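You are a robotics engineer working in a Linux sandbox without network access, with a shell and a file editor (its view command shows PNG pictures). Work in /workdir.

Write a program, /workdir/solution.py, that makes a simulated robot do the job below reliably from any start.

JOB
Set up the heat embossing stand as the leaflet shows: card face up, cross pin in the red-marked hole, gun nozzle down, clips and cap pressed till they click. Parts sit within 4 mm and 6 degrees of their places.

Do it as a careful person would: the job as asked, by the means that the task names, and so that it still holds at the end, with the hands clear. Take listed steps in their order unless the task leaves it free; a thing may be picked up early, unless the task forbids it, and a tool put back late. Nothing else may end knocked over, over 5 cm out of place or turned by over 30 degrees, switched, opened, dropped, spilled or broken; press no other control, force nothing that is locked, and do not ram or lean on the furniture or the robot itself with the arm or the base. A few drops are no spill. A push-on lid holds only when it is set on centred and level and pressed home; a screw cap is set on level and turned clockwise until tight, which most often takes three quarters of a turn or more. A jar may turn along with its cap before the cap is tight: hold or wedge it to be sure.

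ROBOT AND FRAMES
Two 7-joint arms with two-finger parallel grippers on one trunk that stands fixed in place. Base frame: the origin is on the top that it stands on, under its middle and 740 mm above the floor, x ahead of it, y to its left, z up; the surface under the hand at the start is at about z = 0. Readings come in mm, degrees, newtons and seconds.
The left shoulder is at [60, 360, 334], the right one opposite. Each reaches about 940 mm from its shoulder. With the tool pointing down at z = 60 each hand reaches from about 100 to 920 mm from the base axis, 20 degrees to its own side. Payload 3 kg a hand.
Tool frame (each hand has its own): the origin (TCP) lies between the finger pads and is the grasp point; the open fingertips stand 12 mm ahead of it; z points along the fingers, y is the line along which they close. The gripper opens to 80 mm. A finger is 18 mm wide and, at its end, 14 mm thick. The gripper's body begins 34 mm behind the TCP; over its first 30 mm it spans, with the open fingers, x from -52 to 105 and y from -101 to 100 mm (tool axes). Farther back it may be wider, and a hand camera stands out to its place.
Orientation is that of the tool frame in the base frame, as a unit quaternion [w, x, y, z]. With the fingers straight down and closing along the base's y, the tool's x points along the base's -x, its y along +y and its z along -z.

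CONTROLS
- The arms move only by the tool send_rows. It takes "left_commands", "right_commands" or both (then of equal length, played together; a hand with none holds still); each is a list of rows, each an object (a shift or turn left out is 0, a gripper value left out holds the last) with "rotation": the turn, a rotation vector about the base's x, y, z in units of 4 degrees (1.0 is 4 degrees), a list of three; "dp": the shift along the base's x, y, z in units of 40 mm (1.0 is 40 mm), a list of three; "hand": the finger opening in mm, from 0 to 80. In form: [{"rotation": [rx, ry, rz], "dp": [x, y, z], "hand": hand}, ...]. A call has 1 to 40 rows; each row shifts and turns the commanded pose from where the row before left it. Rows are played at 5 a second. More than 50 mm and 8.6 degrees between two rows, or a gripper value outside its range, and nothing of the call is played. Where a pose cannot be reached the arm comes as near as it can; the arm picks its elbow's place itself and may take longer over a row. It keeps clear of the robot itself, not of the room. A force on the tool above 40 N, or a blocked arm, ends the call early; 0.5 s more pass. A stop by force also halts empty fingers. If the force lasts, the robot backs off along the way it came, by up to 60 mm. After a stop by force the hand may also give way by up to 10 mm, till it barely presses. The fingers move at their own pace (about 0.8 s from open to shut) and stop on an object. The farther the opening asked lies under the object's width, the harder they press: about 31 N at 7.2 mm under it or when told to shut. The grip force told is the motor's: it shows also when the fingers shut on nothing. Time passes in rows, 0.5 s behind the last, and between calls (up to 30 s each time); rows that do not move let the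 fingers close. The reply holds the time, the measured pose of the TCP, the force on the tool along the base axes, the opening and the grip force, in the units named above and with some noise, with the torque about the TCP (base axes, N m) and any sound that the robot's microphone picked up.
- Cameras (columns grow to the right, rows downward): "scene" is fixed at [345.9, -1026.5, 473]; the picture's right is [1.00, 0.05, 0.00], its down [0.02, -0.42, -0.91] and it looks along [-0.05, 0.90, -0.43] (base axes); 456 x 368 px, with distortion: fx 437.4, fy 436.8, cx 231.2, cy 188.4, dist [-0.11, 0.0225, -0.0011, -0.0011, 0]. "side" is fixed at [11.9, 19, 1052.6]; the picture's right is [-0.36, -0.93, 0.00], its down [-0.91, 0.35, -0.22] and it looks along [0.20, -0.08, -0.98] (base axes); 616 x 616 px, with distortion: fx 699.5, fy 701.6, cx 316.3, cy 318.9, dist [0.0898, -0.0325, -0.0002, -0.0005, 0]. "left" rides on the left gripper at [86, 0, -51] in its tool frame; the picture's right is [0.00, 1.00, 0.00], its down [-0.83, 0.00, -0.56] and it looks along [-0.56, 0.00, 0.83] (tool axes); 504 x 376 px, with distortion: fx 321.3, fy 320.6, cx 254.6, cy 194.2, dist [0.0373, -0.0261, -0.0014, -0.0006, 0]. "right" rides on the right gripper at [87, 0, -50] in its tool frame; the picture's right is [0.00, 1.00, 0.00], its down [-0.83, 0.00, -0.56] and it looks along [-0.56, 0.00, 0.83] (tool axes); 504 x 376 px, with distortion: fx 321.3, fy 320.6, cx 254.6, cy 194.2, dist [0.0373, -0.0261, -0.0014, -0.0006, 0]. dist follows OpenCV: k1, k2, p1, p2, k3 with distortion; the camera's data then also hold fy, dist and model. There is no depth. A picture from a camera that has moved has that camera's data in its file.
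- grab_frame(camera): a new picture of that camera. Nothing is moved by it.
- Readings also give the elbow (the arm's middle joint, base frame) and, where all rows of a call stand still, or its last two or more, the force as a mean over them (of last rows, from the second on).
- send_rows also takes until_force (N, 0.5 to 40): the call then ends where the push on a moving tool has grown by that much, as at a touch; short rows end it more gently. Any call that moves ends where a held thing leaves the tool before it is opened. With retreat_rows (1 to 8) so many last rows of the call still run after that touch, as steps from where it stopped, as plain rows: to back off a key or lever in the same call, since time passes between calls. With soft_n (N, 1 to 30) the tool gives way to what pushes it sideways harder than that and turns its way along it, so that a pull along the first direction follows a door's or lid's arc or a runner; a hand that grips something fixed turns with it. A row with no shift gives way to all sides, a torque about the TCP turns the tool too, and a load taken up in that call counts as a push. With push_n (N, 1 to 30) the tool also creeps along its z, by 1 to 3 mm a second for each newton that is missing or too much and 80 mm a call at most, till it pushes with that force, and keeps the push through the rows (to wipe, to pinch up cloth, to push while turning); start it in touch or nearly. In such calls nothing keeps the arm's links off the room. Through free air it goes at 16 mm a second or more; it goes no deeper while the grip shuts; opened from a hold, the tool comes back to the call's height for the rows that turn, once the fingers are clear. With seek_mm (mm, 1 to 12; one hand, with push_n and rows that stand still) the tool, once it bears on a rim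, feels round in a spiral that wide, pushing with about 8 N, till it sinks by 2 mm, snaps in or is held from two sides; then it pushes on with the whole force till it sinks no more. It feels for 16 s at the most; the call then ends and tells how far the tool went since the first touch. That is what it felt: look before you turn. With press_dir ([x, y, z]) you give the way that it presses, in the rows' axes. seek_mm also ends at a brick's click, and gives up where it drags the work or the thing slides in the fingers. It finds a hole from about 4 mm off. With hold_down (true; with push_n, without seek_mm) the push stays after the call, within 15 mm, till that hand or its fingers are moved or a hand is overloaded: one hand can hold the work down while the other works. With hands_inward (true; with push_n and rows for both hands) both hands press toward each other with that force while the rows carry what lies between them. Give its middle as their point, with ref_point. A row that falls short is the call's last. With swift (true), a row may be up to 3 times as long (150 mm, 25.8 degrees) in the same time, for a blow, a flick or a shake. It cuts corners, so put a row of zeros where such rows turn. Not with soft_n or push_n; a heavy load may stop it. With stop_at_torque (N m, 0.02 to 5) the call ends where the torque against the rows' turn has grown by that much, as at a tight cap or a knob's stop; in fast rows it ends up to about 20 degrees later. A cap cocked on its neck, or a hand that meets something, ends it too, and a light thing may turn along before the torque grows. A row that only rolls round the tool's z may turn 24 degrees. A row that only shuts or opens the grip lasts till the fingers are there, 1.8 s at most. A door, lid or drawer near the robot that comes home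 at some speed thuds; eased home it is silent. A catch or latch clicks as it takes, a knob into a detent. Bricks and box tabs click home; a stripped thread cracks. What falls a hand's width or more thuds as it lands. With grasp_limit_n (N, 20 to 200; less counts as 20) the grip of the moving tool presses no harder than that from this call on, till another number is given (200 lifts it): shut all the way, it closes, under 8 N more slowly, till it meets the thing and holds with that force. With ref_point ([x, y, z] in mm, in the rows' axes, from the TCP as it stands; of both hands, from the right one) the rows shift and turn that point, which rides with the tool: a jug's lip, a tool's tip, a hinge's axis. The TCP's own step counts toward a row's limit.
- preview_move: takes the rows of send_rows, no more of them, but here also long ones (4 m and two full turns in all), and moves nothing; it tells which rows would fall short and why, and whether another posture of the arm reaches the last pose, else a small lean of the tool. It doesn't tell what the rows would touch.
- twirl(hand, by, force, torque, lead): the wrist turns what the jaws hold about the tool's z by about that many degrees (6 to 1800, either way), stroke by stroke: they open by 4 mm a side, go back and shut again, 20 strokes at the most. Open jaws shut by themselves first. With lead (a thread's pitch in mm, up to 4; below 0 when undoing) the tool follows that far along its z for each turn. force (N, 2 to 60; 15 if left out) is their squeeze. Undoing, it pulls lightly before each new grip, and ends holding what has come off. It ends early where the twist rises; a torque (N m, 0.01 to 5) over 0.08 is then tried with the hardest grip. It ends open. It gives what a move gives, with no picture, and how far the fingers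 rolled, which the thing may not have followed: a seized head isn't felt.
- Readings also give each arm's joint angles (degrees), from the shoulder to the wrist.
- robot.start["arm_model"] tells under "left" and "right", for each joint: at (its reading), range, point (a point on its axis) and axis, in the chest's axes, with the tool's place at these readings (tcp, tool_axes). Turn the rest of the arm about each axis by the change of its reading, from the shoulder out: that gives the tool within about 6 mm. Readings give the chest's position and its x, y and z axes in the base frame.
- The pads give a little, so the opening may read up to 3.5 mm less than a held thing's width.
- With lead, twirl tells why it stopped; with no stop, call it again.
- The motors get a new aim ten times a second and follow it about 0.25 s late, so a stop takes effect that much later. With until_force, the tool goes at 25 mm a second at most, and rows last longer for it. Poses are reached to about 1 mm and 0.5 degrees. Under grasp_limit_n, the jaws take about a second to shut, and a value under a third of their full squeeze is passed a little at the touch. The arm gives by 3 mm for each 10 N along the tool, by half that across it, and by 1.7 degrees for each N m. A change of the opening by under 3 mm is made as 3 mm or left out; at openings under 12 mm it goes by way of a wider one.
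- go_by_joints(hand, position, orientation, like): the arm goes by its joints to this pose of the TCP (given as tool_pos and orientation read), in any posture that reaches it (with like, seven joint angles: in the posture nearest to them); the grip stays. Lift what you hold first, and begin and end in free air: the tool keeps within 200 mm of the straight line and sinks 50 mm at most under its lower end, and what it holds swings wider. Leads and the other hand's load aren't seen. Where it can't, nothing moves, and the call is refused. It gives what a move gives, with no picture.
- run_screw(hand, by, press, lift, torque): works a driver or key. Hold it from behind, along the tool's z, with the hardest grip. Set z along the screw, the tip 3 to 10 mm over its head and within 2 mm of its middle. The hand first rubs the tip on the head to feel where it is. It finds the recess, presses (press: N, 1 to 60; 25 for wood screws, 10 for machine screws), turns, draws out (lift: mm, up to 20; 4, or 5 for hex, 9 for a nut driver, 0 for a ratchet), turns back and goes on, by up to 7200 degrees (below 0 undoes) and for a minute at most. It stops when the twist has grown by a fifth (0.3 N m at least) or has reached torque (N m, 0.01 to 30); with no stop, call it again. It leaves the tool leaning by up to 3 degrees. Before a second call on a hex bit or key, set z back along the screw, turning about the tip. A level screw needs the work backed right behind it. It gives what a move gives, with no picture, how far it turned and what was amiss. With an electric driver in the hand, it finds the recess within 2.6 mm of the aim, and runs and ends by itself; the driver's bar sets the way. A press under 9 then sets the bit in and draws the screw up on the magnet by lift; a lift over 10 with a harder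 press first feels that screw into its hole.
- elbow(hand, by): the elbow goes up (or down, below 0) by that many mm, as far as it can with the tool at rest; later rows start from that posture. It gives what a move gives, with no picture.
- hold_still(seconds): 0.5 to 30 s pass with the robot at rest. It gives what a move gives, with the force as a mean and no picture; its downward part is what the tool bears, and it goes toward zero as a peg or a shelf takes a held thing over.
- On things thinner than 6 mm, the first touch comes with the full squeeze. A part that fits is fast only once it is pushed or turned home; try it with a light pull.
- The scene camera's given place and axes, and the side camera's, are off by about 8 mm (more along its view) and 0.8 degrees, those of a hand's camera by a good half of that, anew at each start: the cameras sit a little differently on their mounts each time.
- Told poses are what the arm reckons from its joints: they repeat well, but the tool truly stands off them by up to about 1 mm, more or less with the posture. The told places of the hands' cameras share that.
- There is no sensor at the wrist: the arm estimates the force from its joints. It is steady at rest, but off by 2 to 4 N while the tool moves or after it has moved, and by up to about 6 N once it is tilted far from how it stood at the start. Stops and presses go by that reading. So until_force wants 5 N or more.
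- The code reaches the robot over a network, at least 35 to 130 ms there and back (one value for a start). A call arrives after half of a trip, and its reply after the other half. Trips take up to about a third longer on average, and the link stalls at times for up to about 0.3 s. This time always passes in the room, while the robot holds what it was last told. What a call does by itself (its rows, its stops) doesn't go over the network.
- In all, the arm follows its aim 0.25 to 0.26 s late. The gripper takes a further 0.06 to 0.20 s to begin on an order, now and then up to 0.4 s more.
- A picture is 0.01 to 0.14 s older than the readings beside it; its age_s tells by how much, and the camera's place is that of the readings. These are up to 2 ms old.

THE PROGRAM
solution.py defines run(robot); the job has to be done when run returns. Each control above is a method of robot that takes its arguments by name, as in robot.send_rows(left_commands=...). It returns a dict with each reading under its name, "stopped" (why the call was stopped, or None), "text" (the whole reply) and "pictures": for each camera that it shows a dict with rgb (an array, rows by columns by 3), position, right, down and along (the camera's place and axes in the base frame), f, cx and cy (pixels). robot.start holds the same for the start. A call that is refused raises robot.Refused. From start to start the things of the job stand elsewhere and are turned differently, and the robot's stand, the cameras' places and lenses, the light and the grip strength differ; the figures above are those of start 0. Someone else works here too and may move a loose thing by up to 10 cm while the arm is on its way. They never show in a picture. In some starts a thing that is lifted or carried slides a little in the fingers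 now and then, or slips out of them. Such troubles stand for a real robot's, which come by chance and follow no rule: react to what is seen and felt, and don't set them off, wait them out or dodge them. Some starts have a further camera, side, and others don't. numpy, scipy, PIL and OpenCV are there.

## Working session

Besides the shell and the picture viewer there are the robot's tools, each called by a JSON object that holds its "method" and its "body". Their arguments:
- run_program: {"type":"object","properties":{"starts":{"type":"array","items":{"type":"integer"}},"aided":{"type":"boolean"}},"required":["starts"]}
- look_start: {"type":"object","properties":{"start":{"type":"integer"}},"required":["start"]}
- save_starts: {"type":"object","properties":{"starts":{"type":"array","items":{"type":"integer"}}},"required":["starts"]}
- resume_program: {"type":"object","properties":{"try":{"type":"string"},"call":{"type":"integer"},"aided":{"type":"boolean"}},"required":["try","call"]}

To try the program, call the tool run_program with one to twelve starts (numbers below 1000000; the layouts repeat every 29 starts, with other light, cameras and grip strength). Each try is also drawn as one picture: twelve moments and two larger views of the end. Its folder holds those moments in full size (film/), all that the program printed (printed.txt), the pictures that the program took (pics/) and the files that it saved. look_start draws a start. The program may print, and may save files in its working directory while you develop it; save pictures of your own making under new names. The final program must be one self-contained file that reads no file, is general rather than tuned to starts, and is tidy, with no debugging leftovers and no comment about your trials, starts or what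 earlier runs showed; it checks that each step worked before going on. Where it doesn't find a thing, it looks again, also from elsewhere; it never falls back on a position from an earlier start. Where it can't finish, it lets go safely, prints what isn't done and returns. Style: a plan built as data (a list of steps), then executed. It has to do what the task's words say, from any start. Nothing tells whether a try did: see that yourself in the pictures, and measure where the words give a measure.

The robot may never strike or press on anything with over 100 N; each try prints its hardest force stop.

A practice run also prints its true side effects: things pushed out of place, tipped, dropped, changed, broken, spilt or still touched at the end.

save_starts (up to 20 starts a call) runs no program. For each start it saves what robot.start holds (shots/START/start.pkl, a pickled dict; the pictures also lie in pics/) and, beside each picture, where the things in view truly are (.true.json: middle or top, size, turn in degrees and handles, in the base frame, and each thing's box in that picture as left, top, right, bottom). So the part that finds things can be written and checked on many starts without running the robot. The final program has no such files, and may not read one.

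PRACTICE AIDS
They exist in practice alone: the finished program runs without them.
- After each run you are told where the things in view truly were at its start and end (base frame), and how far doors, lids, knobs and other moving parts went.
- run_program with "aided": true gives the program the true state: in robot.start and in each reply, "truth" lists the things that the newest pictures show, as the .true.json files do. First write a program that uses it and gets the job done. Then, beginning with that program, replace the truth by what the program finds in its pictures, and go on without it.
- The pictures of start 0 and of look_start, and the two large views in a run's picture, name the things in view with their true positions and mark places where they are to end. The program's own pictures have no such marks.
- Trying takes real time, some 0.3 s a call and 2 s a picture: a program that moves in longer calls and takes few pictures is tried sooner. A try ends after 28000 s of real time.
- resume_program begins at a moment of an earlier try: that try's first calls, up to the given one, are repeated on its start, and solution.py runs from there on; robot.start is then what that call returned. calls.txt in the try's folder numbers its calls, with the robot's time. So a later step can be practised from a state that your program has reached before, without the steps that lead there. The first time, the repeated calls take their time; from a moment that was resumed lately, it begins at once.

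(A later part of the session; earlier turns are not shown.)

```bash
cd /workdir && cat dbg.py | head -120 && tail -80 runs/061_start201/log.txt
```

```text
# ======== DEBUG
PROFILE = False
DROPS = 0
import time as _time, traceback as _tb
np.set_printoptions(precision=1, suppress=True, linewidth=200)
_T = {'truth': [], 't': 0, 'n': 0, 'seen': set()}
_NAMES = {'tile': 'white tile', 'card': 'powdered card', 'column': 'square column', 'pin': 'cross pin', 'holder': 'holder arm', 'cap': 'column cap',
          'gun': 'heat gun', 'first clip': 'red clip', 'second clip': 'red clip', 'base': 'stand base'}
def _err(part):
    if part.lost: return 'lost'
    key = _NAMES.get(part.name, part.name.replace(' pot', ' powder pot'))
    c = [t for t in _T['truth'] if key in t['name']]
    if not c: return f'at{part.body.middle} lean {angle(part.body.pose[:3,2],Z):.1f}'
    t = min(c, key=lambda t: distance(part.body.middle, t['centre']))
    return f"e{part.body.middle - t['centre']} lean {angle(part.body.pose[:3,2],-Z if part.name=='pin' else Z):.1f}/{t['tilt']}" + (f" yaw {np.degrees(np.arctan2(part.body.pose[1,0],part.body.pose[0,0])):.1f}/{t['yaw']:.0f}" if len(getattr(part.kind,'spins',()))<3 else '')
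def _log(*a): open('log.txt', 'a').write(' '.join(f"[{_T['n']} {_T['t']:.0f}] {' '.join(map(str, a))}".split()).replace('[ ', '[') + '\n')
_print = print
def print(*a): _log('PRINT', *a); _print(*a)
class _Robot:
    def __init__(s, r): s.r = r; s.start = r.start; s.Refused = r.Refused; _T['truth'] = r.start.get('truth', [])
    def __getattr__(s, k):
        def call(**kw):
            _T['n'] += 1
            rep = getattr(s.r, k)(**kw)
            if k == 'grab_frame': new = rep.get('truth', []); _T['truth'] = new + [t for t in _T['truth'] if not any(n['name'] == t['name'] for n in new)]
            _T['t'] = rep.get('t', _T['t']); old = _T.get('rep'); _T['rep'] = rep if 'left_elbow' in rep else old
            if 'left_elbow' in rep: _T['elbow'] = np.maximum(_T.get('elbow', -999), [rep['left_elbow'][1], -rep['right_elbow'][1], -min(rep['left_elbow'][2], rep['right_elbow'][2])])
            if 'left_elbow' in rep and k != 'preview_move' and rep['left_elbow'][1] > 432: _log('    WIDE', k, np.round(rep['left_elbow']), np.round(rep['left_tool_pos']), np.round(rep['left_joint angles']))
            if k == 'go_by_joints': h = kw['hand']; _log('    joints', h, np.round(old[h + '_joint angles']), '->', np.round(rep[h + '_joint angles']), round(rep['t'] - old['t'], 1), 's', np.round(rep[h + '_tool_pos']))
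            if k == 'elbow': h = kw['hand']; _log('    elbow', h, np.round(old[h + '_elbow']), '->', np.round(rep[h + '_elbow']), np.round(rep[h + '_joint angles']), 'tool moved', round(distance(np.array(old[h + '_tool_pos']), rep[h + '_tool_pos']), 1))
            for key in rep:
                if key not in s.start and key not in ('truth',):
                    if 'hand out of reach' in key and k == 'elbow' or key.startswith(('stops so far', 'hardest press', 'taken', 'stopped in')) or 'allow a turn' in key or 'mean force' in key: continue
                    if 'force on the tool' not in key and (k != 'preview_move' or 'short' in key): _log('   ', k, key, '=', str(rep[key])[:150], *([rep['left_contact_force'][2], rep['right_contact_force'][2]] if key == 'heard' else []))
            if rep.get('stopped') and 'as much as was asked' not in rep['stopped']: _log('    STOPPED', rep['stopped'][:160])
            return rep
        return call
def _wrap(owner, name, after):
    f = owner[name] if isinstance(owner, dict) else getattr(owner, name)
    def g(*a, **k):
        t0 = _time.process_time(); r = f(*a, **k); _T['cpu'] = _time.process_time() - t0; after(r, *a, **k); return r
    owner.__setitem__(name, g) if isinstance(owner, dict) else setattr(owner, name, g)
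def _tool(p): return f"{p[:3,3].round()} tilt {angle(p[:3,2],-Z):.0f} cam {np.degrees(np.arctan2(p[1,0],p[0,0])):.0f}"
def _leg(r, scene, part, place, *a):
    r and _log('leg', part.name, r.arm.name, _tool(r.taking), '->', _tool(r.leaving), 'STAGE' if r.place is not place else '', f"{_T['cpu']:.1f}s")
_wrap(globals(), 'best_leg', _leg)
_wrap(Scene, 'refine', lambda r, s, p, v: _log('  refine', '' if r else 'NO', p.name, _err(p), f"{agreement(p.body,[v],s.others(p)):.2f}", len(p.views)))
_wrap(Scene, 'track', lambda r, s, v: _log('  track', *[f"{p.name} {_err(p)} {agreement(p.body,v,s.others(p)):.2f} |" for p in (s.base, *[q for q in s.parts.values() if q.place and q.kind.play])]))
_wrap(Scene, 'confirm', lambda r, s, p, v: _log('  confirm', 'ok' if r else 'NO', p.name, _err(p), f"{agreement(p.body,v,s.others(p)):.2f}"))
_wrap(Scene, 'measure_load', lambda r, s, arm, v: _log('  load', arm.load.name, _err(arm.load), f"{agreement(arm.load.body,[v],s.others(arm.load)):.2f}"))
_REC = []; _VIEWS = []
def _rec(tag, s, p, v):
    _REC.append(dict(tag=tag, n=_T['n'], name=p.name, view=v.index, mount=v.mount.pose, tool=v.tool, gap=v.gap,
                     poses={q.name: q.body.pose for q in (s.base, *s.parts.values()) if not q.lost}, truth=_T['truth']))
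def _look(v, arm): v.index = len(_VIEWS); _VIEWS.append(dict(tool=v.tool, gap=v.gap, mount=v.mount))
_wrap(Arm, 'look', _look)
_wrap(Scene, 'refine', lambda r, s, p, v: _rec('refine', s, p, v))
_wrap(Scene, 'track', lambda r, s, v: v and _rec('track', s, s.base, v[-1]))
_wrap(Scene, 'confirm', lambda r, s, p, v: v and _rec('confirm', s, p, v[-1]))
_wrap(Scene, 'measure_load', lambda r, s, arm, v: _rec('load', s, arm.load, v))
_wrap(Scene, "note", lambda r, s, p, *a: _log('  find', p.name, _err(p)))
def _feel(r, arm, pose, *a, **k):
    rep = _T['rep']; r and _log('  feel', 'touch' if r else 'free', arm.pose[:3,3] - pose[:3,3], 'F', rep[arm.name + '_contact_force'], 'gap', arm.gap)
_wrap(Arm, 'feel', _feel)
def _fore(r, link, joints, poses):
    _T['track'] = r
    if r is None: _log('    forecast none', len(poses), np.round(joints), _tool(poses[-1]))
_wrap(Linkage, 'forearm', _fore)
def _reach(r, arm, poses, obstacles):
    t = _T['track']
    if t is not None:
        spare = np.min([b.gap(t.reshape(-1, 3)) for b in obstacles], 0).reshape(len(t), -1) - FOREARM
        if spare.min() < 0: _log('    forecast tight', r, spare.min(0), t[spare.min(1).argmin(), spare.min(0).argmin()], _tool(poses[-1]))
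        _T['forecast'] = t[-1, 0]
_wrap(Arm, 'reaches', _reach)
_raise = Arm.raise_elbow
def _raising(arm):
    if distance(_T['forecast'], arm.elbow) > 25: _log('    forecast off', _T['forecast'], arm.elbow)
    _raise(arm)
Arm.raise_elbow = _raising
_wrap(globals(), 'feel_home', lambda r, *a: _log(f'  short {r:.1f}'))
_wrap(Arm, 'wiggle', lambda r, arm, *a: _log('  wiggle', arm.pose[:3,3], _T['rep'][arm.name + '_contact_force']))
_wrap(Arm, 'shut', lambda r, arm, *a: _log('  shut', arm.gap, np.round(_T['rep'][arm.name + '_joint angles']), np.round(posture(arm.side, arm.pose)) - [0,0,0,45]))
_wrap(Arm, 'settle', lambda r, arm, pose, *a: _log('  settle', arm.pose[:3,3] - pose[:3,3], np.round(_T['rep'][arm.name + '_joint angles']), np.round(posture(arm.side, arm.pose)) - [0,0,0,45]))
_make_plan = make_plan
def make_plan(scene, views):
    import pickle
    plan = _make_plan(scene, views)
    return [s for s in plan if not ONLY or any(k in s.part.name for k in ONLY)]
_run = run
def run(robot):
    import cProfile, resource; pr = cProfile.Profile(_time.process_time) if PROFILE else None
    try: pr.runcall(_run, _Robot(robot)) if pr else _run(_Robot(robot))
    except Exception as e: _log('EXC', repr(e) if isinstance(e, Trouble) else _tb.format_exc()[-700:])
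    import pickle; pickle.dump(dict(rec=_REC, views=[{**v, 'mount': v['mount'].pose, 'told': v['mount'].told} for v in _VIEWS]), open('rec.pkl', 'wb'))
    pr and pr.dump_stats('prof.out')
    _log('cpu', round(_time.process_time()), 'MB', resource.getrusage(0).ru_maxrss // 1000, 'elbow', _T['elbow'].round())
_inspect = inspect
def inspect(scene): _log('inspect'); _inspect(scene)
_follow = Arm.follow
def _dropping(arm, poses, opening=None):
    import inspect as _i
    if 'drops' not in _T:
        rng = _T['rng'] = np.random.default_rng(int(abs(arm.robot.start['left_tool_pos'][1]) * 10) + DROPS)
        pool = DROP_POOL or list(KINDS); _T['drops'] = list(rng.choice(pool, min(DROPS, len(pool)), replace=False)); DROPS and _log('PRINT drops', *_T['drops'])
    key = arm.load and arm.load.name.replace('first ', '').replace('second ', '')
    if key in _T['drops'] and len(poses) > 3 and 'travel' in [f.function for f in _i.stack()[:4]]:
        _T['drops'].remove(key); k = _T['rng'].integers(1, len(poses) + 1); _follow(arm, poses[:k]); part = arm.load
        _log('PRINT forced drop', key, (arm.pose @ part.in_hand)[:3, 3].round())
        arm.load = None; arm.send([{'hand': arm.gap + 6}, {}, {}, {}]); arm.load = part; arm.shut()
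        return _follow(arm, poses[k:] or poses[-1:])
    _follow(arm, poses, opening)
Arm.follow = _dropping
DROP_POOL = ["cap", "holder", "gun", "pin"]
PLANT = {"pot": 3, "clip": 2}
_put = put
def put(scene, part, leg):
    key = part.name.split()[-1]
[212 293] elbow right [212. -150. 533.] -> [191. -142. 539.] [53. 37. 19. 109. -19. 36. -16.] tool moved 0.4
[214 294] refine second clip e[-0.1 0. -0. ] lean 0.0/0 0.71 13
[214 294] leg second clip right [261. 234. 26.] tilt 0 cam -80 -> [352. 37. 50.] tilt 0 cam -80 1.2s
[221 303] shut 16.4 [54. 43. 17. 107. -21. 33. -16.] [547. 0. 31. -29.]
[225 306] load second clip e[-0.5 -0.4 -0.6] lean 5.1/5 0.75
[225 306] track base e[0.6 -0.4 -1.2] lean 0.0/0 yaw -0.1/-90 0.63 |
[228 311] settle [0.4 -0.1 -0.3] [39. 22. 14. 134. -19. 29. -31.] [424. 5. 28. -42.]
[229 312] feel touch [0.5 0.2 10. ] F [-0.7, 2.0, 2.5] gap 15.7
[230 317] wiggle [352.2 40.1 63.3] [-1.3, 1.5, 0.1]
[231 319] feel touch [-0.1 0.2 4.2] F [-0.7, 0.9, 2.2] gap 15.7
[231 319] short 2.2
[236 323] send_rows heard = snap -0.1 25.8
[241 328] track base e[0.2 0.4 -1.6] lean 0.0/0 yaw 0.1/-90 0.51 |
[241 328] confirm ok second clip e[-0. 0.1 -1. ] lean 0.3/0 0.84
[241 328] leg gold pot left [246. 12. 40.] tilt 12 cam 100 -> [330. -136. 53.] tilt 12 cam 120 0.9s
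[249 338] refine gold pot e[-0. -0.1 -0.2] lean 0.0/0 0.56 13
[249 338] leg gold pot left [246. 12. 40.] tilt 12 cam 100 -> [330. -136. 53.] tilt 12 cam 120 0.9s
[256 346] shut 34.0 [49. 18. 12. 148. -16. 28. -4.] [358. 4. 27. -14.]
[258 348] PRINT plant pot -11 -5 5.363112938560533
[262 355] PRINT Trying again, as the gold pot has left the fingers.
[274 369] track base e[0.5 -0.6 -1.3] lean 0.0/0 yaw -0.1/-90 0.74 |
[274 369] find gold pot e[0.2 -0.6 -0.4] lean 58.5/58
[274 369] leg gold pot right [361. -91. 52.] tilt 29 cam -67 -> [330. -137. 53.] tilt 30 cam 20 0.8s
[277 388] joints left [30. -13. -26. 111. -6. 81. 4.] -> [1. -11. -1. 111. -0. 80. 0.] 1.6 s [560. 360. 470.]
[283 394] refine gold pot e[-0.1 0.1 -0.5] lean 57.2/58 0.80 4
[283 394] leg gold pot right [361. -90. 52.] tilt 27 cam -67 -> [330. -137. 53.] tilt 30 cam 20 0.9s
[289 402] shut 33.8 [30. 20. 17. 141. -42. 45. -29.] [385. 25. 41. -45.]
[291 405] PRINT plant pot -38 135 90
[295 411] PRINT Trying again, as the gold pot has left the fingers.
[298 415] elbow right [26. -292. 652.] -> [43. -309. 656.] [6. -14. 39. 142. 5. 50. -79.] tool moved 1.2
[303 421] elbow right [-39. -288. 637.] -> [-2. -313. 651.] [14. -19. 47. 143. 22. 55. 45.] tool moved 0.9
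[311 431] track base e[0.1 0.5 -1.2] lean 0.0/0 yaw -0.1/-90 0.61 |
[311 431] find gold pot e[-0.1 -0. 0.7] lean 88.0/88
[311 431] leg gold pot left [325. -20. 52.] tilt 59 cam 68 -> [330. -135. 53.] tilt 30 cam 50 0.7s
[316 458] elbow left [184. 145. 547.] -> [159. 138. 553.] [60. 34. 17. 120. -57. 81. -7.] tool moved 0.9
[318 459] refine gold pot e[-0. -0.7 0.7] lean 88.0/88 0.84 4
[318 459] leg gold pot left [325. -21. 52.] tilt 59 cam 69 -> [330. -135. 53.] tilt 30 cam 50 0.7s
[324 467] shut 33.7 [58. 35. 15. 122. -60. 77. -5.] [480. 51. 70. -16.]
[327 472] elbow left [296. 333. 559.] -> [202. 250. 607.] [22. 20. 36. 141. 58. 19. -123.] tool moved 0.9
[327 472] PRINT plant pot -80 47 0
[331 478] PRINT Trying again, as the gold pot has left the fingers.
[338 487] elbow left [-28. 321. 646.] -> [-7. 332. 652.] [25. -20. 40. 146. 19. 56. 22.] tool moved 0.1
[344 494] track base e[0.6 -0.4 -1.4] lean 0.0/0 yaw -0.1/-90 0.76 |
[344 494] find gold pot e[0.2 -0. -0.2] lean 88.0/88
[344 494] leg gold pot right [262. -43. 26.] tilt 46 cam -32 -> [330. -136. 53.] tilt 42 cam -50 0.6s
[351 513] elbow right [233. -220. 573.] -> [166. -200. 599.] [42. 23. 34. 144. -67. 64. -14.] tool moved 0.7
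[353 514] refine NO gold pot e[0.2 -0. -0.2] lean 88.0/88 0.21 3
[353 514] PRINT Trying again, as the gold pot is not where it was.
[366 532] elbow left [-54. 340. 639.] -> [-10. 362. 653.] [38. -23. 30. 149. 17. 56. 26.] tool moved 0.6
[368 533] track base e[0.6 0.3 -1.2] lean 0.0/0 yaw -0.2/-90 0.68 |
[368 533] find gold pot e[0.1 0.5 -0.2] lean 88.0/88
[368 533] leg gold pot right [262. -43. 26.] tilt 46 cam -33 -> [330. -136. 53.] tilt 42 cam -50 0.6s
[375 548] elbow right [208. -211. 584.] -> [153. -196. 601.] [48. 22. 28. 144. -65. 62. -15.] tool moved 0.4
[377 549] refine NO gold pot e[0.1 0.5 -0.2] lean 88.0/88 0.27 3
[377 549] PRINT Trying again, as the gold pot is not where it was.
[391 568] track base e[0.5 0.2 -1. ] lean 0.0/0 yaw -0.2/-90 0.65 |
[391 568] find gold pot e[0.1 0.3 -0.2] lean 88.0/88
[391 568] leg gold pot right [262. -43. 26.] tilt 46 cam -32 -> [330. -136. 53.] tilt 42 cam -50 0.7s
[398 583] elbow right [186. -204. 592.] -> [163. -199. 599.] [44. 23. 32. 143. -66. 64. -14.] tool moved 0.9
[400 584] refine NO gold pot e[0.1 0.3 -0.2] lean 88.0/88 0.28 3
[400 584] PRINT Trying again, as the gold pot is not where it was.
[414 604] track base e[0.7 0.3 -0.9] lean 0.0/0 yaw -0.2/-90 0.70 |
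[414 604] find gold pot e[0.2 0.4 -0.2] lean 88.0/88
[414 604] leg gold pot right [262. -43. 26.] tilt 46 cam -32 -> [330. -136. 54.] tilt 42 cam -50 0.7s
[421 620] elbow right [197. -209. 589.] -> [134. -192. 604.] [58. 20. 19. 144. -62. 58. -17.] tool moved 0.4
[423 621] refine NO gold pot e[0.2 0.4 -0.2] lean 88.0/88 0.27 3
[423 621] PRINT Trying again, as the gold pot is not where it was.
[437 639] track base e[0.7 0. -1.1] lean 0.0/0 yaw -0.2/-90 0.66 |
[437 639] find gold pot e[0.1 0.3 -0.2] lean 88.0/88
[437 639] leg gold pot right [262. -43. 26.] tilt 46 cam -32 -> [330. -136. 53.] tilt 42 cam -50 0.7s
[440 648] forecast none 42 [16. -12. -14. 111. -3. 80. 2.] [350. -159. 87.] tilt 42 cam -50
[440 648] forecast none 42 [16. -12. -14. 111. -3. 80. 2.] [350. -159. 87.] tilt 42 cam -50
[440 648] forecast none 43 [16. -12. -14. 111. -3. 80. 2.] [350. -159. 87.] tilt 42 cam -50
[444 655] elbow right [158. -198. 600.] -> [115. -188. 606.] [68. 19. 9. 144. -60. 56. -18.] tool moved 0.2
[446 656] refine NO gold pot e[0.1 0.3 -0.2] lean 88.0/88 0.30 3
[446 656] PRINT Trying again, as the gold pot is not where it was.
[446 656] PRINT Stopping, as the gold pot could not be brought to its place.
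[446 656] PRINT Not done: stand the gold pot in its ring; stand the copper pot in its ring; stand the silver pot in its ring
[449 665] joints right [37. -14. -33. 110. -7. 81. 6.] -> [-0. -11. 0. 111. 0. 80. -0.] 1.8 s [560. -360. 470.]
[449 665] cpu 155 MB 259 elbow [391. 400. -449.]
```

```bash
cd /workdir && wc -l src/*.py && cat src/i_plan.py
```

```text
   312 src/a_geometry.py
   190 src/b_shapes.py
   302 src/c_vision.py
   216 src/d_finding.py
   228 src/e_arm.py
   200 src/f_scene.py
   246 src/g_planning.py
   384 src/h_skills.py
   119 src/i_plan.py
  2197 total
# ---------------------------------------------------------------- the job

TRIES = 8
RED = 0.45


@dataclass
class Step:
    text: str
    part: Part
    place: Place


def ring_colours(base, views):
    """The powder that belongs in each ring."""
    band = tube(37.5, 21.8, 21.8).outline(0, 4)[0]

    def share(ring, powder):
        points = carry(base.pose, band + [*ring, 0])
        return sum(paint_share(view, points, np.full(len(points), powder)) @ view.sees(points) for view in views)

    return max(itertools.permutations(POWDERS), key=lambda order: sum(map(share, RINGS, order)))


def red_hole(scene):
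    """The height of the column's red-marked hole; where no mark shows, the column is looked at again."""
    column = scene.parts["column"]
    for _ in range(3):
        if not column.lost:
            marks = red_marks(column.body, column.views)
            if max(marks) > RED:
                return HOLES[np.argmax(marks)]
        relocate(scene, column)
    raise Trouble("the column shows no red mark")


def hanging(hole):
    """The gun's pose on the base once its weight has taken up the play of column, holder and ring."""
    column = shift([*SOCKET, PLATE]) @ turn(-1.8 * Y, 15 * Z)
    holder = column @ shift((hole + 2.5) * Z) @ turn(-1.8 * Y, 16 * Z)
    return holder @ shift([0.8 - HOLDER_REACH, 0, 15.8]) @ turn(-1.1 * Y) @ shift(-44 * Z)


def make_plan(scene, views):
    """The steps of the leaflet, in its order."""
    parts, base = scene.parts, scene.base
    column, holder, hole = parts["column"], parts["holder"], red_hole(scene)
    return [
        Step("lay the tile in its seat", parts["tile"], Place(base, shift([*SEAT, PLATE]), 12)),
        Step("lay the card face up on the tile", parts["card"], Place(base, shift([*SEAT, PLATE + 8]), 12, slack=5.5)),
        *(Step(f"press the {name} on its stud", parts[name], Place(base, shift([*stud, 25]), 13, clicks=True, slack=5))
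          for name, stud in zip(("first clip", "second clip"), STUDS)),
        *(Step(f"stand the {powder} pot in its ring", parts[powder + " pot"], Place(base, shift([*ring, PLATE]), 14))
          for powder, ring in zip(ring_colours(base.body, views), RINGS)),
        Step("stand the column in its socket", column, Place(base, shift([*SOCKET, PLATE]), 35, leeway=(6, 3.5))),
        Step("push the pin through the red-marked hole", parts["pin"],
             Place(column, shift([0, -33, hole]) @ turn(-90 * X), 62, (0, 0, 1), bears=True, beyond=0.6, stride=2,
                   leeway=(8, 2.6))),
        Step("lower the holder down the column onto the pin", holder,
             Place(column, shift([0, 0, hole + 2.5]), 72, leeway=(6, 4))),
        Step("press the cap on the column", parts["cap"],
             Place(column, shift([0, 0, 150]), 14, clicks=True, slack=5, leeway=(6, 3.5))),
        Step("hang the gun nozzle down in the holder's ring", parts["gun"],
             Place(base, hanging(hole), 52, slack=10, beyond=1, preload=3, leeway=(7, 5)))]


def perform(scene, step):
    """Work on a step till a picture shows the part in its place and, where it should, it has clicked."""
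    part, place = step.part, step.place
    part.aim, doubtful = place, False
    for _ in range(TRIES):
        try:
            if part.lost:
                relocate(scene, part)
            elif doubtful:
                look_closer(scene, part)
            doubtful = False
            if not place.holds(part):
                move(scene, part, place)
            elif place.clicks and not part.clicked:
                press_home(scene, part, place)
            if place.holds(part) and (part.clicked or not place.clicks):
                part.place = place
        except Trouble as trouble:
            print(f"Trying again, as {trouble}.")
            doubtful = True
        if part.place:
            if part.kind.play:
                scene.take_up_play(part, part.views)
            return
    raise Trouble(f"the {part.name} could not be brought to its place")


def execute(scene, plan):
    """Do the steps in their order, look the result over, and redo what has come undone."""
    for _ in range(2 * len(plan)):
        if all(step.part.place for step in plan):
            inspect(scene)
        undone = [step for step in plan if not step.part.place]
        if not undone:
            return
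        perform(scene, undone[0])
    raise Trouble("parts keep leaving their places")


def run(robot):
    scene, plan = Scene(robot), []
    try:
        plan = make_plan(scene, survey(scene))
        execute(scene, plan)
        print("The stand is set up.")
    except Trouble as trouble:
        print(f"Stopping, as {trouble}.")
        print("Not done:", "; ".join(step.text for step in plan if not step.part.place) or "everything")
    for arm in scene.arms:
        try:
            park(scene, arm)
        except Trouble as trouble:
            print(f"Not parked, as {trouble}.")
```

```bash
cd /workdir && cat src/f_scene.py && cat src/h_skills.py
```

```text
# ---------------------------------------------------------------- what is known of the worktop

STEADY = 0.05


@dataclass(eq=False)
class Part:
    """A thing of the kit, where it is (if lost: where it was last), and the pictures taken since it came there.

    Its aim is the place that it has been sent to; that becomes its place once it is seen there.
    """
    name: str
    kind: Kind
    body: Body = None
    views: list = field(default_factory=list)
    in_hand: np.ndarray = None
    aim: "Place" = None
    place: "Place" = None
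    lost: bool = True
    clicked: bool = False
    sag: float = 0


def redness(points, views, body):
    """How much redder than green these points of a body show; unseen ones count as faintly red."""
    points = carry(body.pose, points)
    seen = [lookup(view.image, view.project(points)[0][None])[0, view.sees(points, body)] for view in views]
    red, green, _ = np.vstack(seen + [[135, 100, 100]]).sum(0)
    return np.log(red / green)


def card_facing(body, views):
    """The card's pose with its copper hexagon toward its -y."""
    half = patch(range(-18, 19), range(-28, -9), [3])
    return max((Body(CARD, body.pose @ turn(spin * Z)) for spin in (0, 180)), key=lambda b: redness(half, views, b))


def red_marks(body, views):
    """How red the column's two plain faces show at the height of each hole."""
    return [redness(patch([-10, 10], range(-7, 8), np.arange(-2, 3) + hole), views, body) for hole in HOLES]


def column_facing(body, views):
    """The column's pose with its red marks on its x faces, of two such poses the one that needs less turning."""
    poses = sorted((body.pose @ turn(spin * Z) for spin in SQUARE), key=lambda pose: -pose[0, 0])[:2]
    return max((Body(COLUMN, pose) for pose in poses), key=lambda b: max(red_marks(b, views)))


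class Scene:
    """Both arms, the parts, and all else that is in the way."""

    def __init__(self, robot):
        self.arms = [Arm(robot, name) for name in SIDES]
        self.parts = {name: Part(name, kind) for key, kind in KINDS.items()
                      for name in (["first clip", "second clip"] if key == "clip" else [key])}
        self.base = Part("base", None)
        self.board, self.base_height, self.fixtures, self.walls = None, None, [TABLE], list(WALLS)

    def floors(self, part):
        """The level things that this part may rest on."""
        return [self.board, self.base.body] + [each.body for each in self.parts.values()
                                               if each.place and each.kind.shape in (TILE, CARD) and each is not part]

    def loose(self, part):
        """The other parts that lie about."""
        return [each for each in self.parts.values() if not (each.lost or each.place or each is part)]

    def others(self, part=None):
        """The things other than this part that are known to be on the worktop."""
        return [each.body for each in (self.base, *self.parts.values()) if not each.lost and each is not part]

    def things(self, part=None):
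        """All on the worktop that this part and the hands must keep off, lost parts at their last places too."""
        return self.fixtures + [each.body for each in (self.base, *self.parts.values())
                                if each.body and each is not part]

    def surroundings(self, part=None):
        return self.walls + self.things(part)

    def obstacles(self, part=None):
        return TRUNK + self.surroundings(part)

    def without(self, parts):
        scene = copy(self)
        scene.parts = {name: each for name, each in self.parts.items() if each not in parts}
        return scene

    def find_stand(self, views):
        """Find the board, the base and the leaflet, and calibrate the cameras on the base."""
        yaws = np.arange(-10, 10.1, 1)
        self.board = likely_places(BOARD, 0, yaws, views)[0]
        guesses = likely_places(BASE, 0, np.arange(0, 360, 3), views, floors=[self.board])
        base = calibrate(best([measure(guess, [0], views, [self.board], [], 8) for guess in guesses])[0], views)
        if agreement(base, views) < 0.25:
            raise Trouble("the base was not found")
        self.base.body, self.base.lost, self.base_height = base, False, base.pose[2, 3]
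        self.board = fit(self.board, views, (8, 8, 0.01, 0.01, 0.01, 2), [base])
        foot = likely_places(LEAFLET_FOOT, 0, yaws, views)[0]
        self.fixtures.append(self.board)
        self.walls.append(Body(LEAFLET, foot.pose @ turn(-LEAFLET_SLOPE * Y)))

    def find_at_start(self, part, views):
        """Find a part as it is laid out, and note the rest that it lies on."""
        if part.kind.rest is BLOCK:
            corners = self.board.points[:, :2]
            body, score = search(Shape(COLUMN.prisms + BLOCK.prisms), [0], views, [self.board], self.others(part),
                                 (corners.min(0) + 20, corners.max(0) - 20))
            self.note(part, body, score, views)
        if not part.body:
            self.find(part, views, part.kind.leans)
        if part.body and part.kind.rest:
            pose = part.body.pose
            ahead = pose[:3, 0] if pose[2, 2] > 0.7 else pose[:3, 2]
            self.fixtures.append(Body(part.kind.rest, frame(
                turn(np.degrees(np.arctan2(ahead[1], ahead[0])) * Z)[:3, :3], [*pose[:2, 3], BOARD.bounds[1][2]])))

    def find(self, part, views, leans, region=WORKTOP, guesses=()):
        others = self.others(part) + self.walls + TRUNK
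        self.note(part, *search(part.kind.shape, leans, views, self.floors(part), others, region, guesses), views)

    def note(self, part, body, score, views):
        """Take a match for the part if it is good enough."""
        facing = {CARD: card_facing, COLUMN: column_facing}.get(part.kind.shape, lambda body, views: body)
        if score > FOUND:
            part.body, part.views, part.lost = facing(body, views), list(views), False

    def refine(self, part, view):
        """Measure a resting part anew with a closer view; tell whether it is there."""
        others = self.others(part)
        for views in (part.views + [view], [view]):
            body, _ = measure_widely(part.body, part.kind.lies, views, self.floors(part), others)
            if agreement(body, [view], others) > FOUND:
                part.body, part.views = body, views
                return True
        return False

    def missing(self, view, besides):
        """The other loose parts that this view should show well and does not."""
        found = []
        for part in self.loose(besides):
            if distance(part.body.middle, view.eye) < 300:
                others, points = self.others(part), part.body.points
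                if view.sees(points, None, others).mean() > 0.7:
                    if agreement(fit(part.body, [view], [4] * 6, others, 4), [view], others) < FOUND / 2:
                        found.append(part)
        return found

    def confirm(self, part, views):
        """Measure a part that was set down, and tell whether it shows; it has stayed put unless the views differ."""
        others = self.others(part)
        stayed = fit(part.body, views, (1.5, 1.5, 1, 2, 2, 2), others, 3)
        found = [(stayed, agreement(stayed, views, others))]
        for slide in (0, -7, 7):
            guess = part.body.moved(shift(slide * part.body.pose[:3, 2]))
            moved, _ = measure(guess, part.kind.lies, views, self.floors(part), others, 7)
            found.append((moved, 0.85 * agreement(moved, views, others)))
            if best(found)[1] > CLEAR:
                break
        body, score = best(found)
        if score > CONFIRMED:
            part.body, part.views = body, list(views)
        return score > CONFIRMED

    def displace(self, part, body):
        """Give a part a new pose; what is placed on it goes along."""
        motion, part.body = body.pose @ inverse(part.body.pose), body
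        for guest in self.parts.values():
            if guest.place and guest.place.host is part:
                self.displace(guest, guest.body.moved(motion))

    def take_up_play(self, part, views):
        """Measure how a placed part sits within its play, and how far it sags toward the holder's ring."""
        kind, others = part.kind, self.others(part)
        seats = {sag: Body(kind.shape, part.place.goal @ turn(-sag * Y, 15 * Z)) for sag in kind.sags}
        fits = {sag: fit(seat, views, kind.play, others, 2, pivot=seat.pose[:3, 3]) for sag, seat in seats.items()}
        scores = {sag: agreement(fits[sag], views, others, 25) - STEADY * abs(sag - part.sag) for sag in fits}
        if max(scores.values()) > 0.25:
            part.sag = max(scores, key=scores.get)
            self.displace(part, fits[part.sag])

    def track(self, views):
        """Measure the stand again, so that it is known as these views show it."""
        base = self.base.body.moved(shift((self.base_height - self.base.body.pose[2, 3]) * Z))
        self.displace(self.base, fit(base, views, (1, 1, 0.7, 0.05, 0.05, 0.7), self.others(self.base), 3))
        for part in (self.parts["column"], self.parts["holder"]):
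            if part.place:
                self.take_up_play(part, views)

    def follow_load(self, arm):
        arm.load.body = Body(arm.load.kind.shape, arm.pose @ arm.load.in_hand)

    def measure_load(self, arm, view):
        """Measure how the part sits in the fingers, where it may have slid; tell how well it shows."""
        self.follow_load(arm)
        part = arm.load
        part.body = measure_held(part.body, arm.pose, view, self.others(part))
        part.in_hand = inverse(arm.pose) @ part.body.pose
        return agreement(part.body, [view], self.others(part))


# ---------------------------------------------------------------- getting about and looking

OVERVIEW = {"left": [(400, 290, 20), (400, 60, 20), (240, 100, 34), (260, 300, 34)],
            "right": [(400, -400, 20), (400, -170, 20), (240, -70, 34), (260, -270, 34)]}
NOOKS = np.array([(20, -150, 20), (20, 150, 20)])


def go(scene, arm, pose, opening=None):
    """Bring a hand and its load to a pose by the first route that the arm can follow."""
    load = (arm.load, arm.load.in_hand) if arm.load else ()
    for path in routes(scene, arm, arm.pose, pose, max(arm.gap, opening or 0), *load):
        if arm.reaches(path, scene.surroundings(arm.load)):
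            arm.follow(path, opening)
            return arm.raise_elbow()
    raise Trouble(f"the {arm.name} hand has no free path")


def park(scene, arm):
    if not near(arm.pose, arm.parking, 30, 20):
        go(scene, arm, arm.parking)
        arm.untwist()


def make_way(scene, arm):
    for other in scene.arms:
        if other is not arm:
            park(scene, other)


def travel(scene, arm, pose, opening=None):
    """Go to a pose with the other arm out of the way."""
    make_way(scene, arm)
    go(scene, arm, pose, opening)


def look_from(scene, arm, pose):
    travel(scene, arm, pose, 80)
    return arm.look()


def overview(scene):
    """Pictures of the whole worktop from above."""
    return [look_from(scene, arm, arm.aimed([x, y, 400], 0, tilt, 0))
            for arm in scene.arms for x, y, tilt in OVERVIEW[arm.name]]


def look_round(scene, point, length=260, count=2):
    """Pictures of a point from well different sides."""
    ways = list(itertools.product(range(0, 360, 30), (5, 20, 35)))
    tools = np.array([[arm.aimed(point, heading, tilt, length) for heading, tilt in ways] for arm in scene.arms])
    costs = np.array([awkwardness(arm.side, poses) + 0.5 * near(arm.pose, arm.parking, 30, 20)
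                      + np.where(room(poses, *hand_points(80), scene.obstacles()).min(1) > 18, 0, np.inf)
                      for arm, poses in zip(scene.arms, tools)])
    rays = (tools @ CAMERA)[..., :3, 2]
    views = []
    while len(views) < count and np.isfinite(costs.min()):
        index = np.unravel_index(np.argmin(costs), costs.shape)
        costs[index] = np.inf
        with suppress(Trouble):
            views.append(look_from(scene, scene.arms[index[0]], tools[index]))
            costs += 3 * np.exp(-np.square(angle(rays, rays[index]) / 25))
    return views


def survey(scene):
    """Calibrate the hand cameras and find everything."""
    views = overview(scene)
    for arm in scene.arms:
        own = [view for view in views if view.mount is arm.mount]
        find_cast(own)
        find_fingers(finger_view(own))
    middle = likely_places(BASE, 0, np.arange(0, 360, 4), views)[0].middle
    for arm in scene.arms[::-1]:
        views += [look_from(scene, arm, arm.aimed(middle, heading * arm.side, tilt, 330))
                  for heading, tilt in ((-50, 10), (50, 20))]
    scene.find_stand(views)
    for part in scene.parts.values():
        scene.find_at_start(part, views)
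    for part in scene.parts.values():
        if part.lost:
            with suppress(Trouble):
                relocate(scene, part)
    return views


def inspect(scene):
    """Look the stand over from three sides; a part that has left its place counts as loose again."""
    views = look_round(scene, scene.base.body.middle + 50 * Z, 340, 3)
    scene.track(views)
    for part in [part for part in scene.parts.values() if part.place]:
        if not (scene.confirm(part, views) and part.place.holds(part)):
            with suppress(Trouble):
                look_closer(scene, part)
            if part.lost or not part.place.holds(part, grace=0.8):
                print(f"The {part.name} has left its place.")
                part.place = None


def relocate(scene, part):
    """Look for a part round the point where it was last and on its way into its place; then everywhere."""
    def look_near(spot, guesses=()):
        views = look_round(scene, spot, 340, 3)
        scene.track(views)
        scene.find(part, views, part.kind.lies, (spot[:2] - 160, spot[:2] + 160), guesses)

    part.lost, aim = True, part.aim
    guesses = [Body(part.kind.shape, shift(-depth * aim.direction) @ aim.goal)
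               for depth in range(0, aim.travel, 14)] if aim else []
    if part.body:
        look_near(part.body.middle, guesses + [part.body])
    if part.lost:
        scene.find(part, overview(scene), part.kind.lies, WORKTOP, guesses)
    for spot in NOOKS:
        if part.lost:
            look_near(spot)
    if part.lost:
        raise Trouble(f"the {part.name} was not found")


# ---------------------------------------------------------------- taking and placing

NUDGES = np.array([(0, 0), (0, 0), (0, 1), (0, -1), (1, 0), (-1, 0), (0, 2), (0, -2),
                   (1, 1), (-1, -1), (1, -1), (-1, 1)])


def opening_for(leg):
    return min(80, leg.grip.width + 30)


def feasible(scene, part, leg):
    """Whether the arm can go through with a leg; the end that it cannot reach is shunned from now on."""
    arm, before = leg.arm, backed(leg.taking, STAND_OFF)
    hover = shift(-leg.place.travel * leg.place.direction) @ leg.leaving
    make_way(scene, arm)
    path = []
    for ways, ends in ((routes(scene, arm, arm.pose, before, opening_for(leg)), [leg.taking]),
                       (routes(scene, arm, leg.taking, hover, leg.grip.width, part, leg.grip.in_hand),
                        [leg.leaving, backed(leg.leaving, STAND_OFF)])):
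        longer = (path + way + through([way[-1], *ends]) for way in ways)
        path = next((each for each in longer if arm.reaches(each, scene.surroundings(part))), None)
        if not path:
            arm.shunned.append(ends[0])
            return False
    return True


def touch(scene, part, spot, stroke=np.zeros(3)):
    """Set the shut fingertips on a spot of a part, with room for the hand to go on by a stroke; tell which arm."""
    tools = np.array([spot @ shift(FINGERTIP * Z) @ turn(heading * Z) @ DOWN for heading in ROUND])
    costs = sum(np.array([awkwardness(arm.side, poses) for arm in scene.arms])
                + crowding(poses, 0, scene.obstacles(part)) for poses in (tools, shift(stroke) @ tools))
    if np.isinf(costs.min()):
        raise Trouble(f"there is no room to put the fingers on the {part.name}")
    index = np.unravel_index(np.argmin(costs), costs.shape)
    arm, tool = scene.arms[index[0]], tools[index[1]]
    travel(scene, arm, backed(tool, STAND_OFF))
    arm.shut()
    arm.feel(backed(tool, -4), 3)
    return arm


def drag(scene, part, goal):
    """Draw a part along its floor with the fingertips on its top, and find where it has come to lie."""
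    print(f"Drawing the {part.name} out to where it can be gripped.")
    middle, points = part.body.middle, part.body.points
    top = points[distance(points[:, :2], middle[:2]) < 15, 2].max()
    stroke = (goal.middle - middle) * [1, 1, 0]
    arm = touch(scene, part, shift([*middle[:2], top]), stroke)
    arm.send(arm.rows(line(arm.pose, shift(stroke) @ arm.pose, 2.5)), push_n=8)
    arm.follow(line(arm.pose, backed(arm.pose, STAND_OFF), 10))
    part.body = goal
    relocate(scene, part)


def move_aside(scene, part, place, way_out):
    """Move one of the fewest parts that bar this one's way out, even a pot from its ring; tell whether one was."""
    points = np.vstack([part.body.points, carry(place.goal, part.kind.shape.skin[0])])
    gaps = {other: other.body.gap(points).min() for other in scene.parts.values()
            if not (other.lost or other is part) and (not other.place or other.kind.shape in POTS.values())}
    blockers = sorted((other for other in gaps if gaps[other] < 100), key=lambda other: (not other.place, -gaps[other]))
    if blockers and way_out(scene.without(blockers), part, place):
        for other in blockers:
            fewer = [each for each in blockers if each is not other]
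            if fewer and way_out(scene.without(fewer), part, place):
                blockers = fewer
        for other in blockers[::-1]:
            for spot in free_places(scene, other):
                leg = best_leg(scene, other, spot)
                if leg and leg.place is spot:
                    print(f"Moving the {other.name} aside to get at the {part.name}.")
                    move(scene, other, spot)
                    return True
    return False


def make_room(scene, part, place):
    """Get room for a grip: move another part aside, look closer, drag this one out, or clear the way for that."""
    if move_aside(scene, part, place, best_leg):
        return
    look_closer(scene, part)
    if not best_leg(scene, part, place):
        goal = open_ground(scene, part, place)
        if goal:
            drag(scene, part, goal)
        elif not move_aside(scene, part, place, open_ground):
            raise Trouble(f"no grip on the {part.name} leaves the hand enough room")


def approach(scene, part, place):
    """Plan a leg and look at the part from just before the grip, till plan and picture agree."""
    looked, looks, doubted = None, 0, []
    for _ in range(24):
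        leg = best_leg(scene, part, place, 0.7 * looks)
        if not leg:
            make_room(scene, part, place)
            looked = None
            continue
        arm, before = leg.arm, backed(leg.taking, STAND_OFF)
        if not feasible(scene, part, leg):
            continue
        if looked is arm and near(arm.pose, before, 12, 12):
            return leg
        travel(scene, arm, before, opening_for(leg))
        looked, looks, view = arm, looks + 1, arm.look()
        if not scene.refine(part, view):
            part.lost = True
            raise Trouble(f"the {part.name} is not where it was")
        for other in scene.missing(view, part):
            if other not in doubted:
                print(f"The {other.name} seems to have been moved.")
                looked, doubted = None, doubted + [other]
                relocate(scene, other)
    raise Trouble(f"no arm reaches the {part.name} and its place")


def take(part, leg):
    """Grip a part; at a thin one the fingertips dig on till they are below it or touch what it lies on."""
    arm, kind, width = leg.arm, part.kind, leg.grip.width
    opening, aim = min(80, width + PLAY_TO_TAKE), backed(leg.taking, -kind.dig)
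    arm.follow(line(arm.pose, backed(leg.taking, STAND_OFF)) * 2, opening)
    for rest, step in ((5, 5), (0, 2), (0, 2)):
        if not near(arm.pose, aim, 0.7, 0.7):
            arm.feel(backed(aim, rest), step)
    if not near(arm.pose, leg.taking, 2 + kind.dig, 2):
        raise Trouble(f"the hand touched something on its way to the {part.name}")
    arm.shut(kind.squeeze)
    for _ in range(3):
        if kind.dig and arm.gap > width + 0.4:
            arm.open(opening)
            arm.send(arm.rows([backed(arm.pose, 0.9)]) + [{}])
            arm.shut(kind.squeeze)
    if not width - 4 < arm.gap < width + 2.5:
        raise Trouble(f"the fingers shut to {arm.gap:.0f} mm, which does not fit the {part.name}")
    held = inverse(arm.pose) @ leg.taking
    centred = shift(-held[1, 3] * Y) @ turn(swing(held[:3, 1], Y), held[:3, 3]) @ held
    arm.load, arm.span = part, width
    part.in_hand, part.views, part.place, part.clicked = centred @ leg.grip.in_hand, [], None, False


def feel_home(arm, home, place):
    """Go on toward the tool's pose at the place while there is headway; tell how far short it ends."""
    direction, before = place.direction, np.inf
    across = unit(np.cross(direction, [0.9, 0.1, 0.1]))
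    for _ in range(10):
        left = (home[:3, 3] - arm.pose[:3, 3]) @ direction
        arm.feel(shift((left + place.beyond) * direction) @ arm.pose, force=7 if np.isinf(before) else 10)
        short = (home[:3, 3] - arm.pose[:3, 3]) @ direction
        if short < place.slack or short > before - 1:
            break
        before = short
        arm.wiggle(np.c_[across, np.cross(direction, across), direction])
    return short


def put(scene, part, leg):
    """Bring the part to its place and feel it home, with small nudges while it is held up short."""
    arm, place, clicks = leg.arm, leg.place, leg.arm.clicks
    spin = inverse(place.goal) @ leg.leaving @ leg.grip.in_hand
    tip = np.ptp(part.kind.shape.bounds, axis=0) / 2 * place.way

    def tool_at(depth, nudge=(0, 0)):
        return shift(depth * place.direction) @ place.goal @ shift([*nudge, 0]) @ spin @ inverse(part.in_hand)

    def draw_back():
        depth = (arm.pose[:3, 3] - tool_at(0)[:3, 3]) @ place.direction
        arm.follow(line(arm.pose, shift(-(depth + place.travel) * place.direction) @ arm.pose, 8))

    scene.follow_load(arm)
    if place.on_way(part):
        if place.bears:
            feel_home(arm, tool_at(0), place)
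            return let_go(scene, arm)
        draw_back()
    travel(scene, arm, tool_at(-place.travel))
    for nudge in NUDGES * place.stride:
        view = arm.look()
        scene.measure_load(arm, view)
        if place.host:
            scene.track([view])
        if not near(tool_at(0), leg.leaving, 40, 30) or strikes(tool_at(0), scene.obstacles(part)):
            raise Trouble(f"the {part.name} has slid too far in the fingers")
        arm.settle(tool_at(-place.travel, nudge), carry(part.in_hand, part.kind.shape.middle + tip))
        short = feel_home(arm, tool_at(0, nudge), place)
        if short < place.slack or not place.host:
            break
        draw_back()
    else:
        raise Trouble(f"the {part.name} is held up {short:.0f} mm short of its place")
    if place.bears and not (scene.measure_load(arm, arm.look()) > FOUND and place.on_way(part)):
        arm.follow(line(arm.pose, shift(-place.travel * place.direction) @ arm.pose, 8))
        raise Trouble(f"the {part.name} has turned in the fingers instead of going in")
    if place.preload:
        arm.send(arm.rows(line(arm.pose, tool_at(place.preload - max(short - 1, 0), nudge), 1.5)) + [{}])
    if place.clicks and arm.clicks == clicks:
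        arm.press(place.direction)
    part.clicked = arm.clicks > clicks
    let_go(scene, arm)


def let_go(scene, arm):
    """Open the fingers a little and draw them off."""
    if arm.load:
        scene.follow_load(arm)
    arm.open(arm.gap + PLAY_TO_LEAVE + 1)
    arm.follow(line(arm.pose, backed(arm.pose, STAND_OFF), 10))


def set_aside(scene, part, leg):
    """Set a part down as it now sits in the fingers: on a free spot, where it was taken, or on whatever is below."""
    arm, grip = leg.arm, Grip(inverse(part.in_hand), leg.grip.width, 0)
    index, ways = (scene.arms.index(arm), 0), {}
    for spot in free_places(scene, part) + [resting_place(leg.taking @ leg.grip.in_hand)]:
        costs, tools = stances(scene, part, [grip], spot.goal, PLAY_TO_LEAVE, spot.travel * Z)
        ways[replace(leg, leaving=tools[index], grip=grip, place=spot)] = costs[index]
    for way in sorted(ways, key=ways.get)[:4]:
        if arm.load and np.isfinite(ways[way]):
            with suppress(Trouble):
                return put(scene, part, way)
    if arm.load:
        arm.feel(shift(-arm.pose[2, 3] * Z) @ arm.pose)
    let_go(scene, arm)


def move(scene, part, place):
    """Carry a part one leg toward its place and look where it has come to rest."""
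    leg = approach(scene, part, place)
    try:
        take(part, leg)
        put(scene, part, leg)
    except Trouble:
        leg.arm.shunned += [leg.taking, leg.leaving]
        if leg.arm.load:
            set_aside(scene, part, leg)
        else:
            let_go(scene, leg.arm)
        raise
    check(scene, part, leg.place, leg.arm.look())


def check(scene, part, place, view):
    """Measure a part that has been set down; if it does not show in its place, look from other sides too."""
    scene.track([view])
    if not (scene.confirm(part, [view]) and (place.holds(part) or not place.host)):
        look_closer(scene, part)


def look_closer(scene, part):
    """Measure a part together with the stand from close by; search for it if it does not show there."""
    views = look_round(scene, part.body.middle, 240 + part.kind.shape.radius / 2)
    scene.track(views)
    if not scene.confirm(part, views):
        relocate(scene, part)


def press_home(scene, part, place):
    """Press on top of a part with the shut fingers."""
    arm = touch(scene, part, part.body.pose @ shift(part.kind.shape.bounds[1][2] * Z))
    clicks = arm.clicks
    for step in (1.0, 2.5, 4.0):
        if arm.clicks == clicks:
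            arm.press(place.direction, step)
    part.clicked = arm.clicks > clicks
    arm.follow(line(arm.pose, backed(arm.pose, STAND_OFF), 10), 50)
    check(scene, part, place, arm.look())
```

```bash
cd /workdir && sed -n 120,200p dbg.py; cat ov.py; ls runs/061_start201 runs/061_start201/pics | tail -30
```

```text
    key = part.name.split()[-1]
    if not (PLANT.get(key) and leg.place.host): return _put(scene, part, leg)
    PLANT[key] -= 1; arm = leg.arm; rng = _T.setdefault('prng', np.random.default_rng(int(abs(arm.robot.start['left_tool_pos'][1]) * 10)))
    for _ in range(30):
        side = rng.choice([0, 1, 2, 4, 4]); out = rng.uniform(-5, 32) if key in ('card', 'tile') else rng.uniform(0, 20)
        x, y, yaw = [(-75 - out, rng.uniform(-100, 100), 0), (-75 - out, rng.uniform(-100, 100), 0), (rng.uniform(-60, 40), 115 + out, 90), (75 + out, rng.uniform(-100, 100), 0), (rng.uniform(-50, 20), rng.uniform(-60, 100), rng.uniform(-40, 40))][side]
        pose = scene.base.body.pose @ shift([x, y - 60 * (key == "pot"), 45]) @ turn((yaw * rng.choice([1, -1]) + rng.normal() * 8) * Z) @ inverse(leg.place.goal) @ shift(leg.place.goal[:3, 3] - leg.place.goal[:3, 3]) @ leg.leaving
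        try: travel(scene, arm, pose); break
        except Trouble as e:
            if not arm.load: raise
    _log('PRINT plant', key, round(x), round(y), yaw)
    arm.load = None; arm.send([{'hand': arm.gap + 6}, {}, {}, {}]); arm.load = part; arm.shut()
    return _put(scene, part, leg)
_wrap(globals(), 'drag', lambda r, sc, p, g: _log('PRINT dragged', p.name, 'off goal', p.body.middle - g.middle, _err(p)))
from dev import *
"ov.py run cols size n[:name+name]... overlay of the records at call numbers"
rec,view=records(sys.argv[1]); show=[]
for a in sys.argv[4:]:
    n,*names=a.split(':'); rs=[r for r in rec if r['n']==int(n)]; r=rs[-1]; B=r['bodies']; names=names or [x['name'] for x in rs]
    v=view(r['view']); im=cv2.resize((255*(v.image[:,:,::-1]/255.)**.7).astype(np.uint8),None,fx=float(sys.argv[3]),fy=float(sys.argv[3]),interpolation=cv2.INTER_CUBIC); S=float(sys.argv[3])
    for k,c in zip(names,[(0,255,0),(0,255,255),(255,0,255),(255,255,0)]):
        k=[x for x in B if k in x][0]
        for q in v.project(v.edges(B[k],[b for j,b in B.items() if j!=k])[0])[0]: cv2.circle(im,tuple(((q+.5)*S*4-2).astype(int)),4,c,-1,cv2.LINE_AA,2)
    cv2.putText(im,a,(5,15),0,.5,(255,255,255)); show.append(im)
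mont(show,int(sys.argv[2]),'v/s.png')
403_left.json
403_left.png
409_left.json
409_left.png
418_right.json
418_right.png
422_right.json
422_right.png
429_left.json
429_left.png
433_left.json
433_left.png
442_right.json
442_right.png
446_right.json
446_right.png
453_left.json
453_left.png
457_left.json
457_left.png
466_right.json
466_right.png
471_right.json
471_right.png
477_left.json
477_left.png
481_left.json
481_left.png
490_right.json
490_right.png
```

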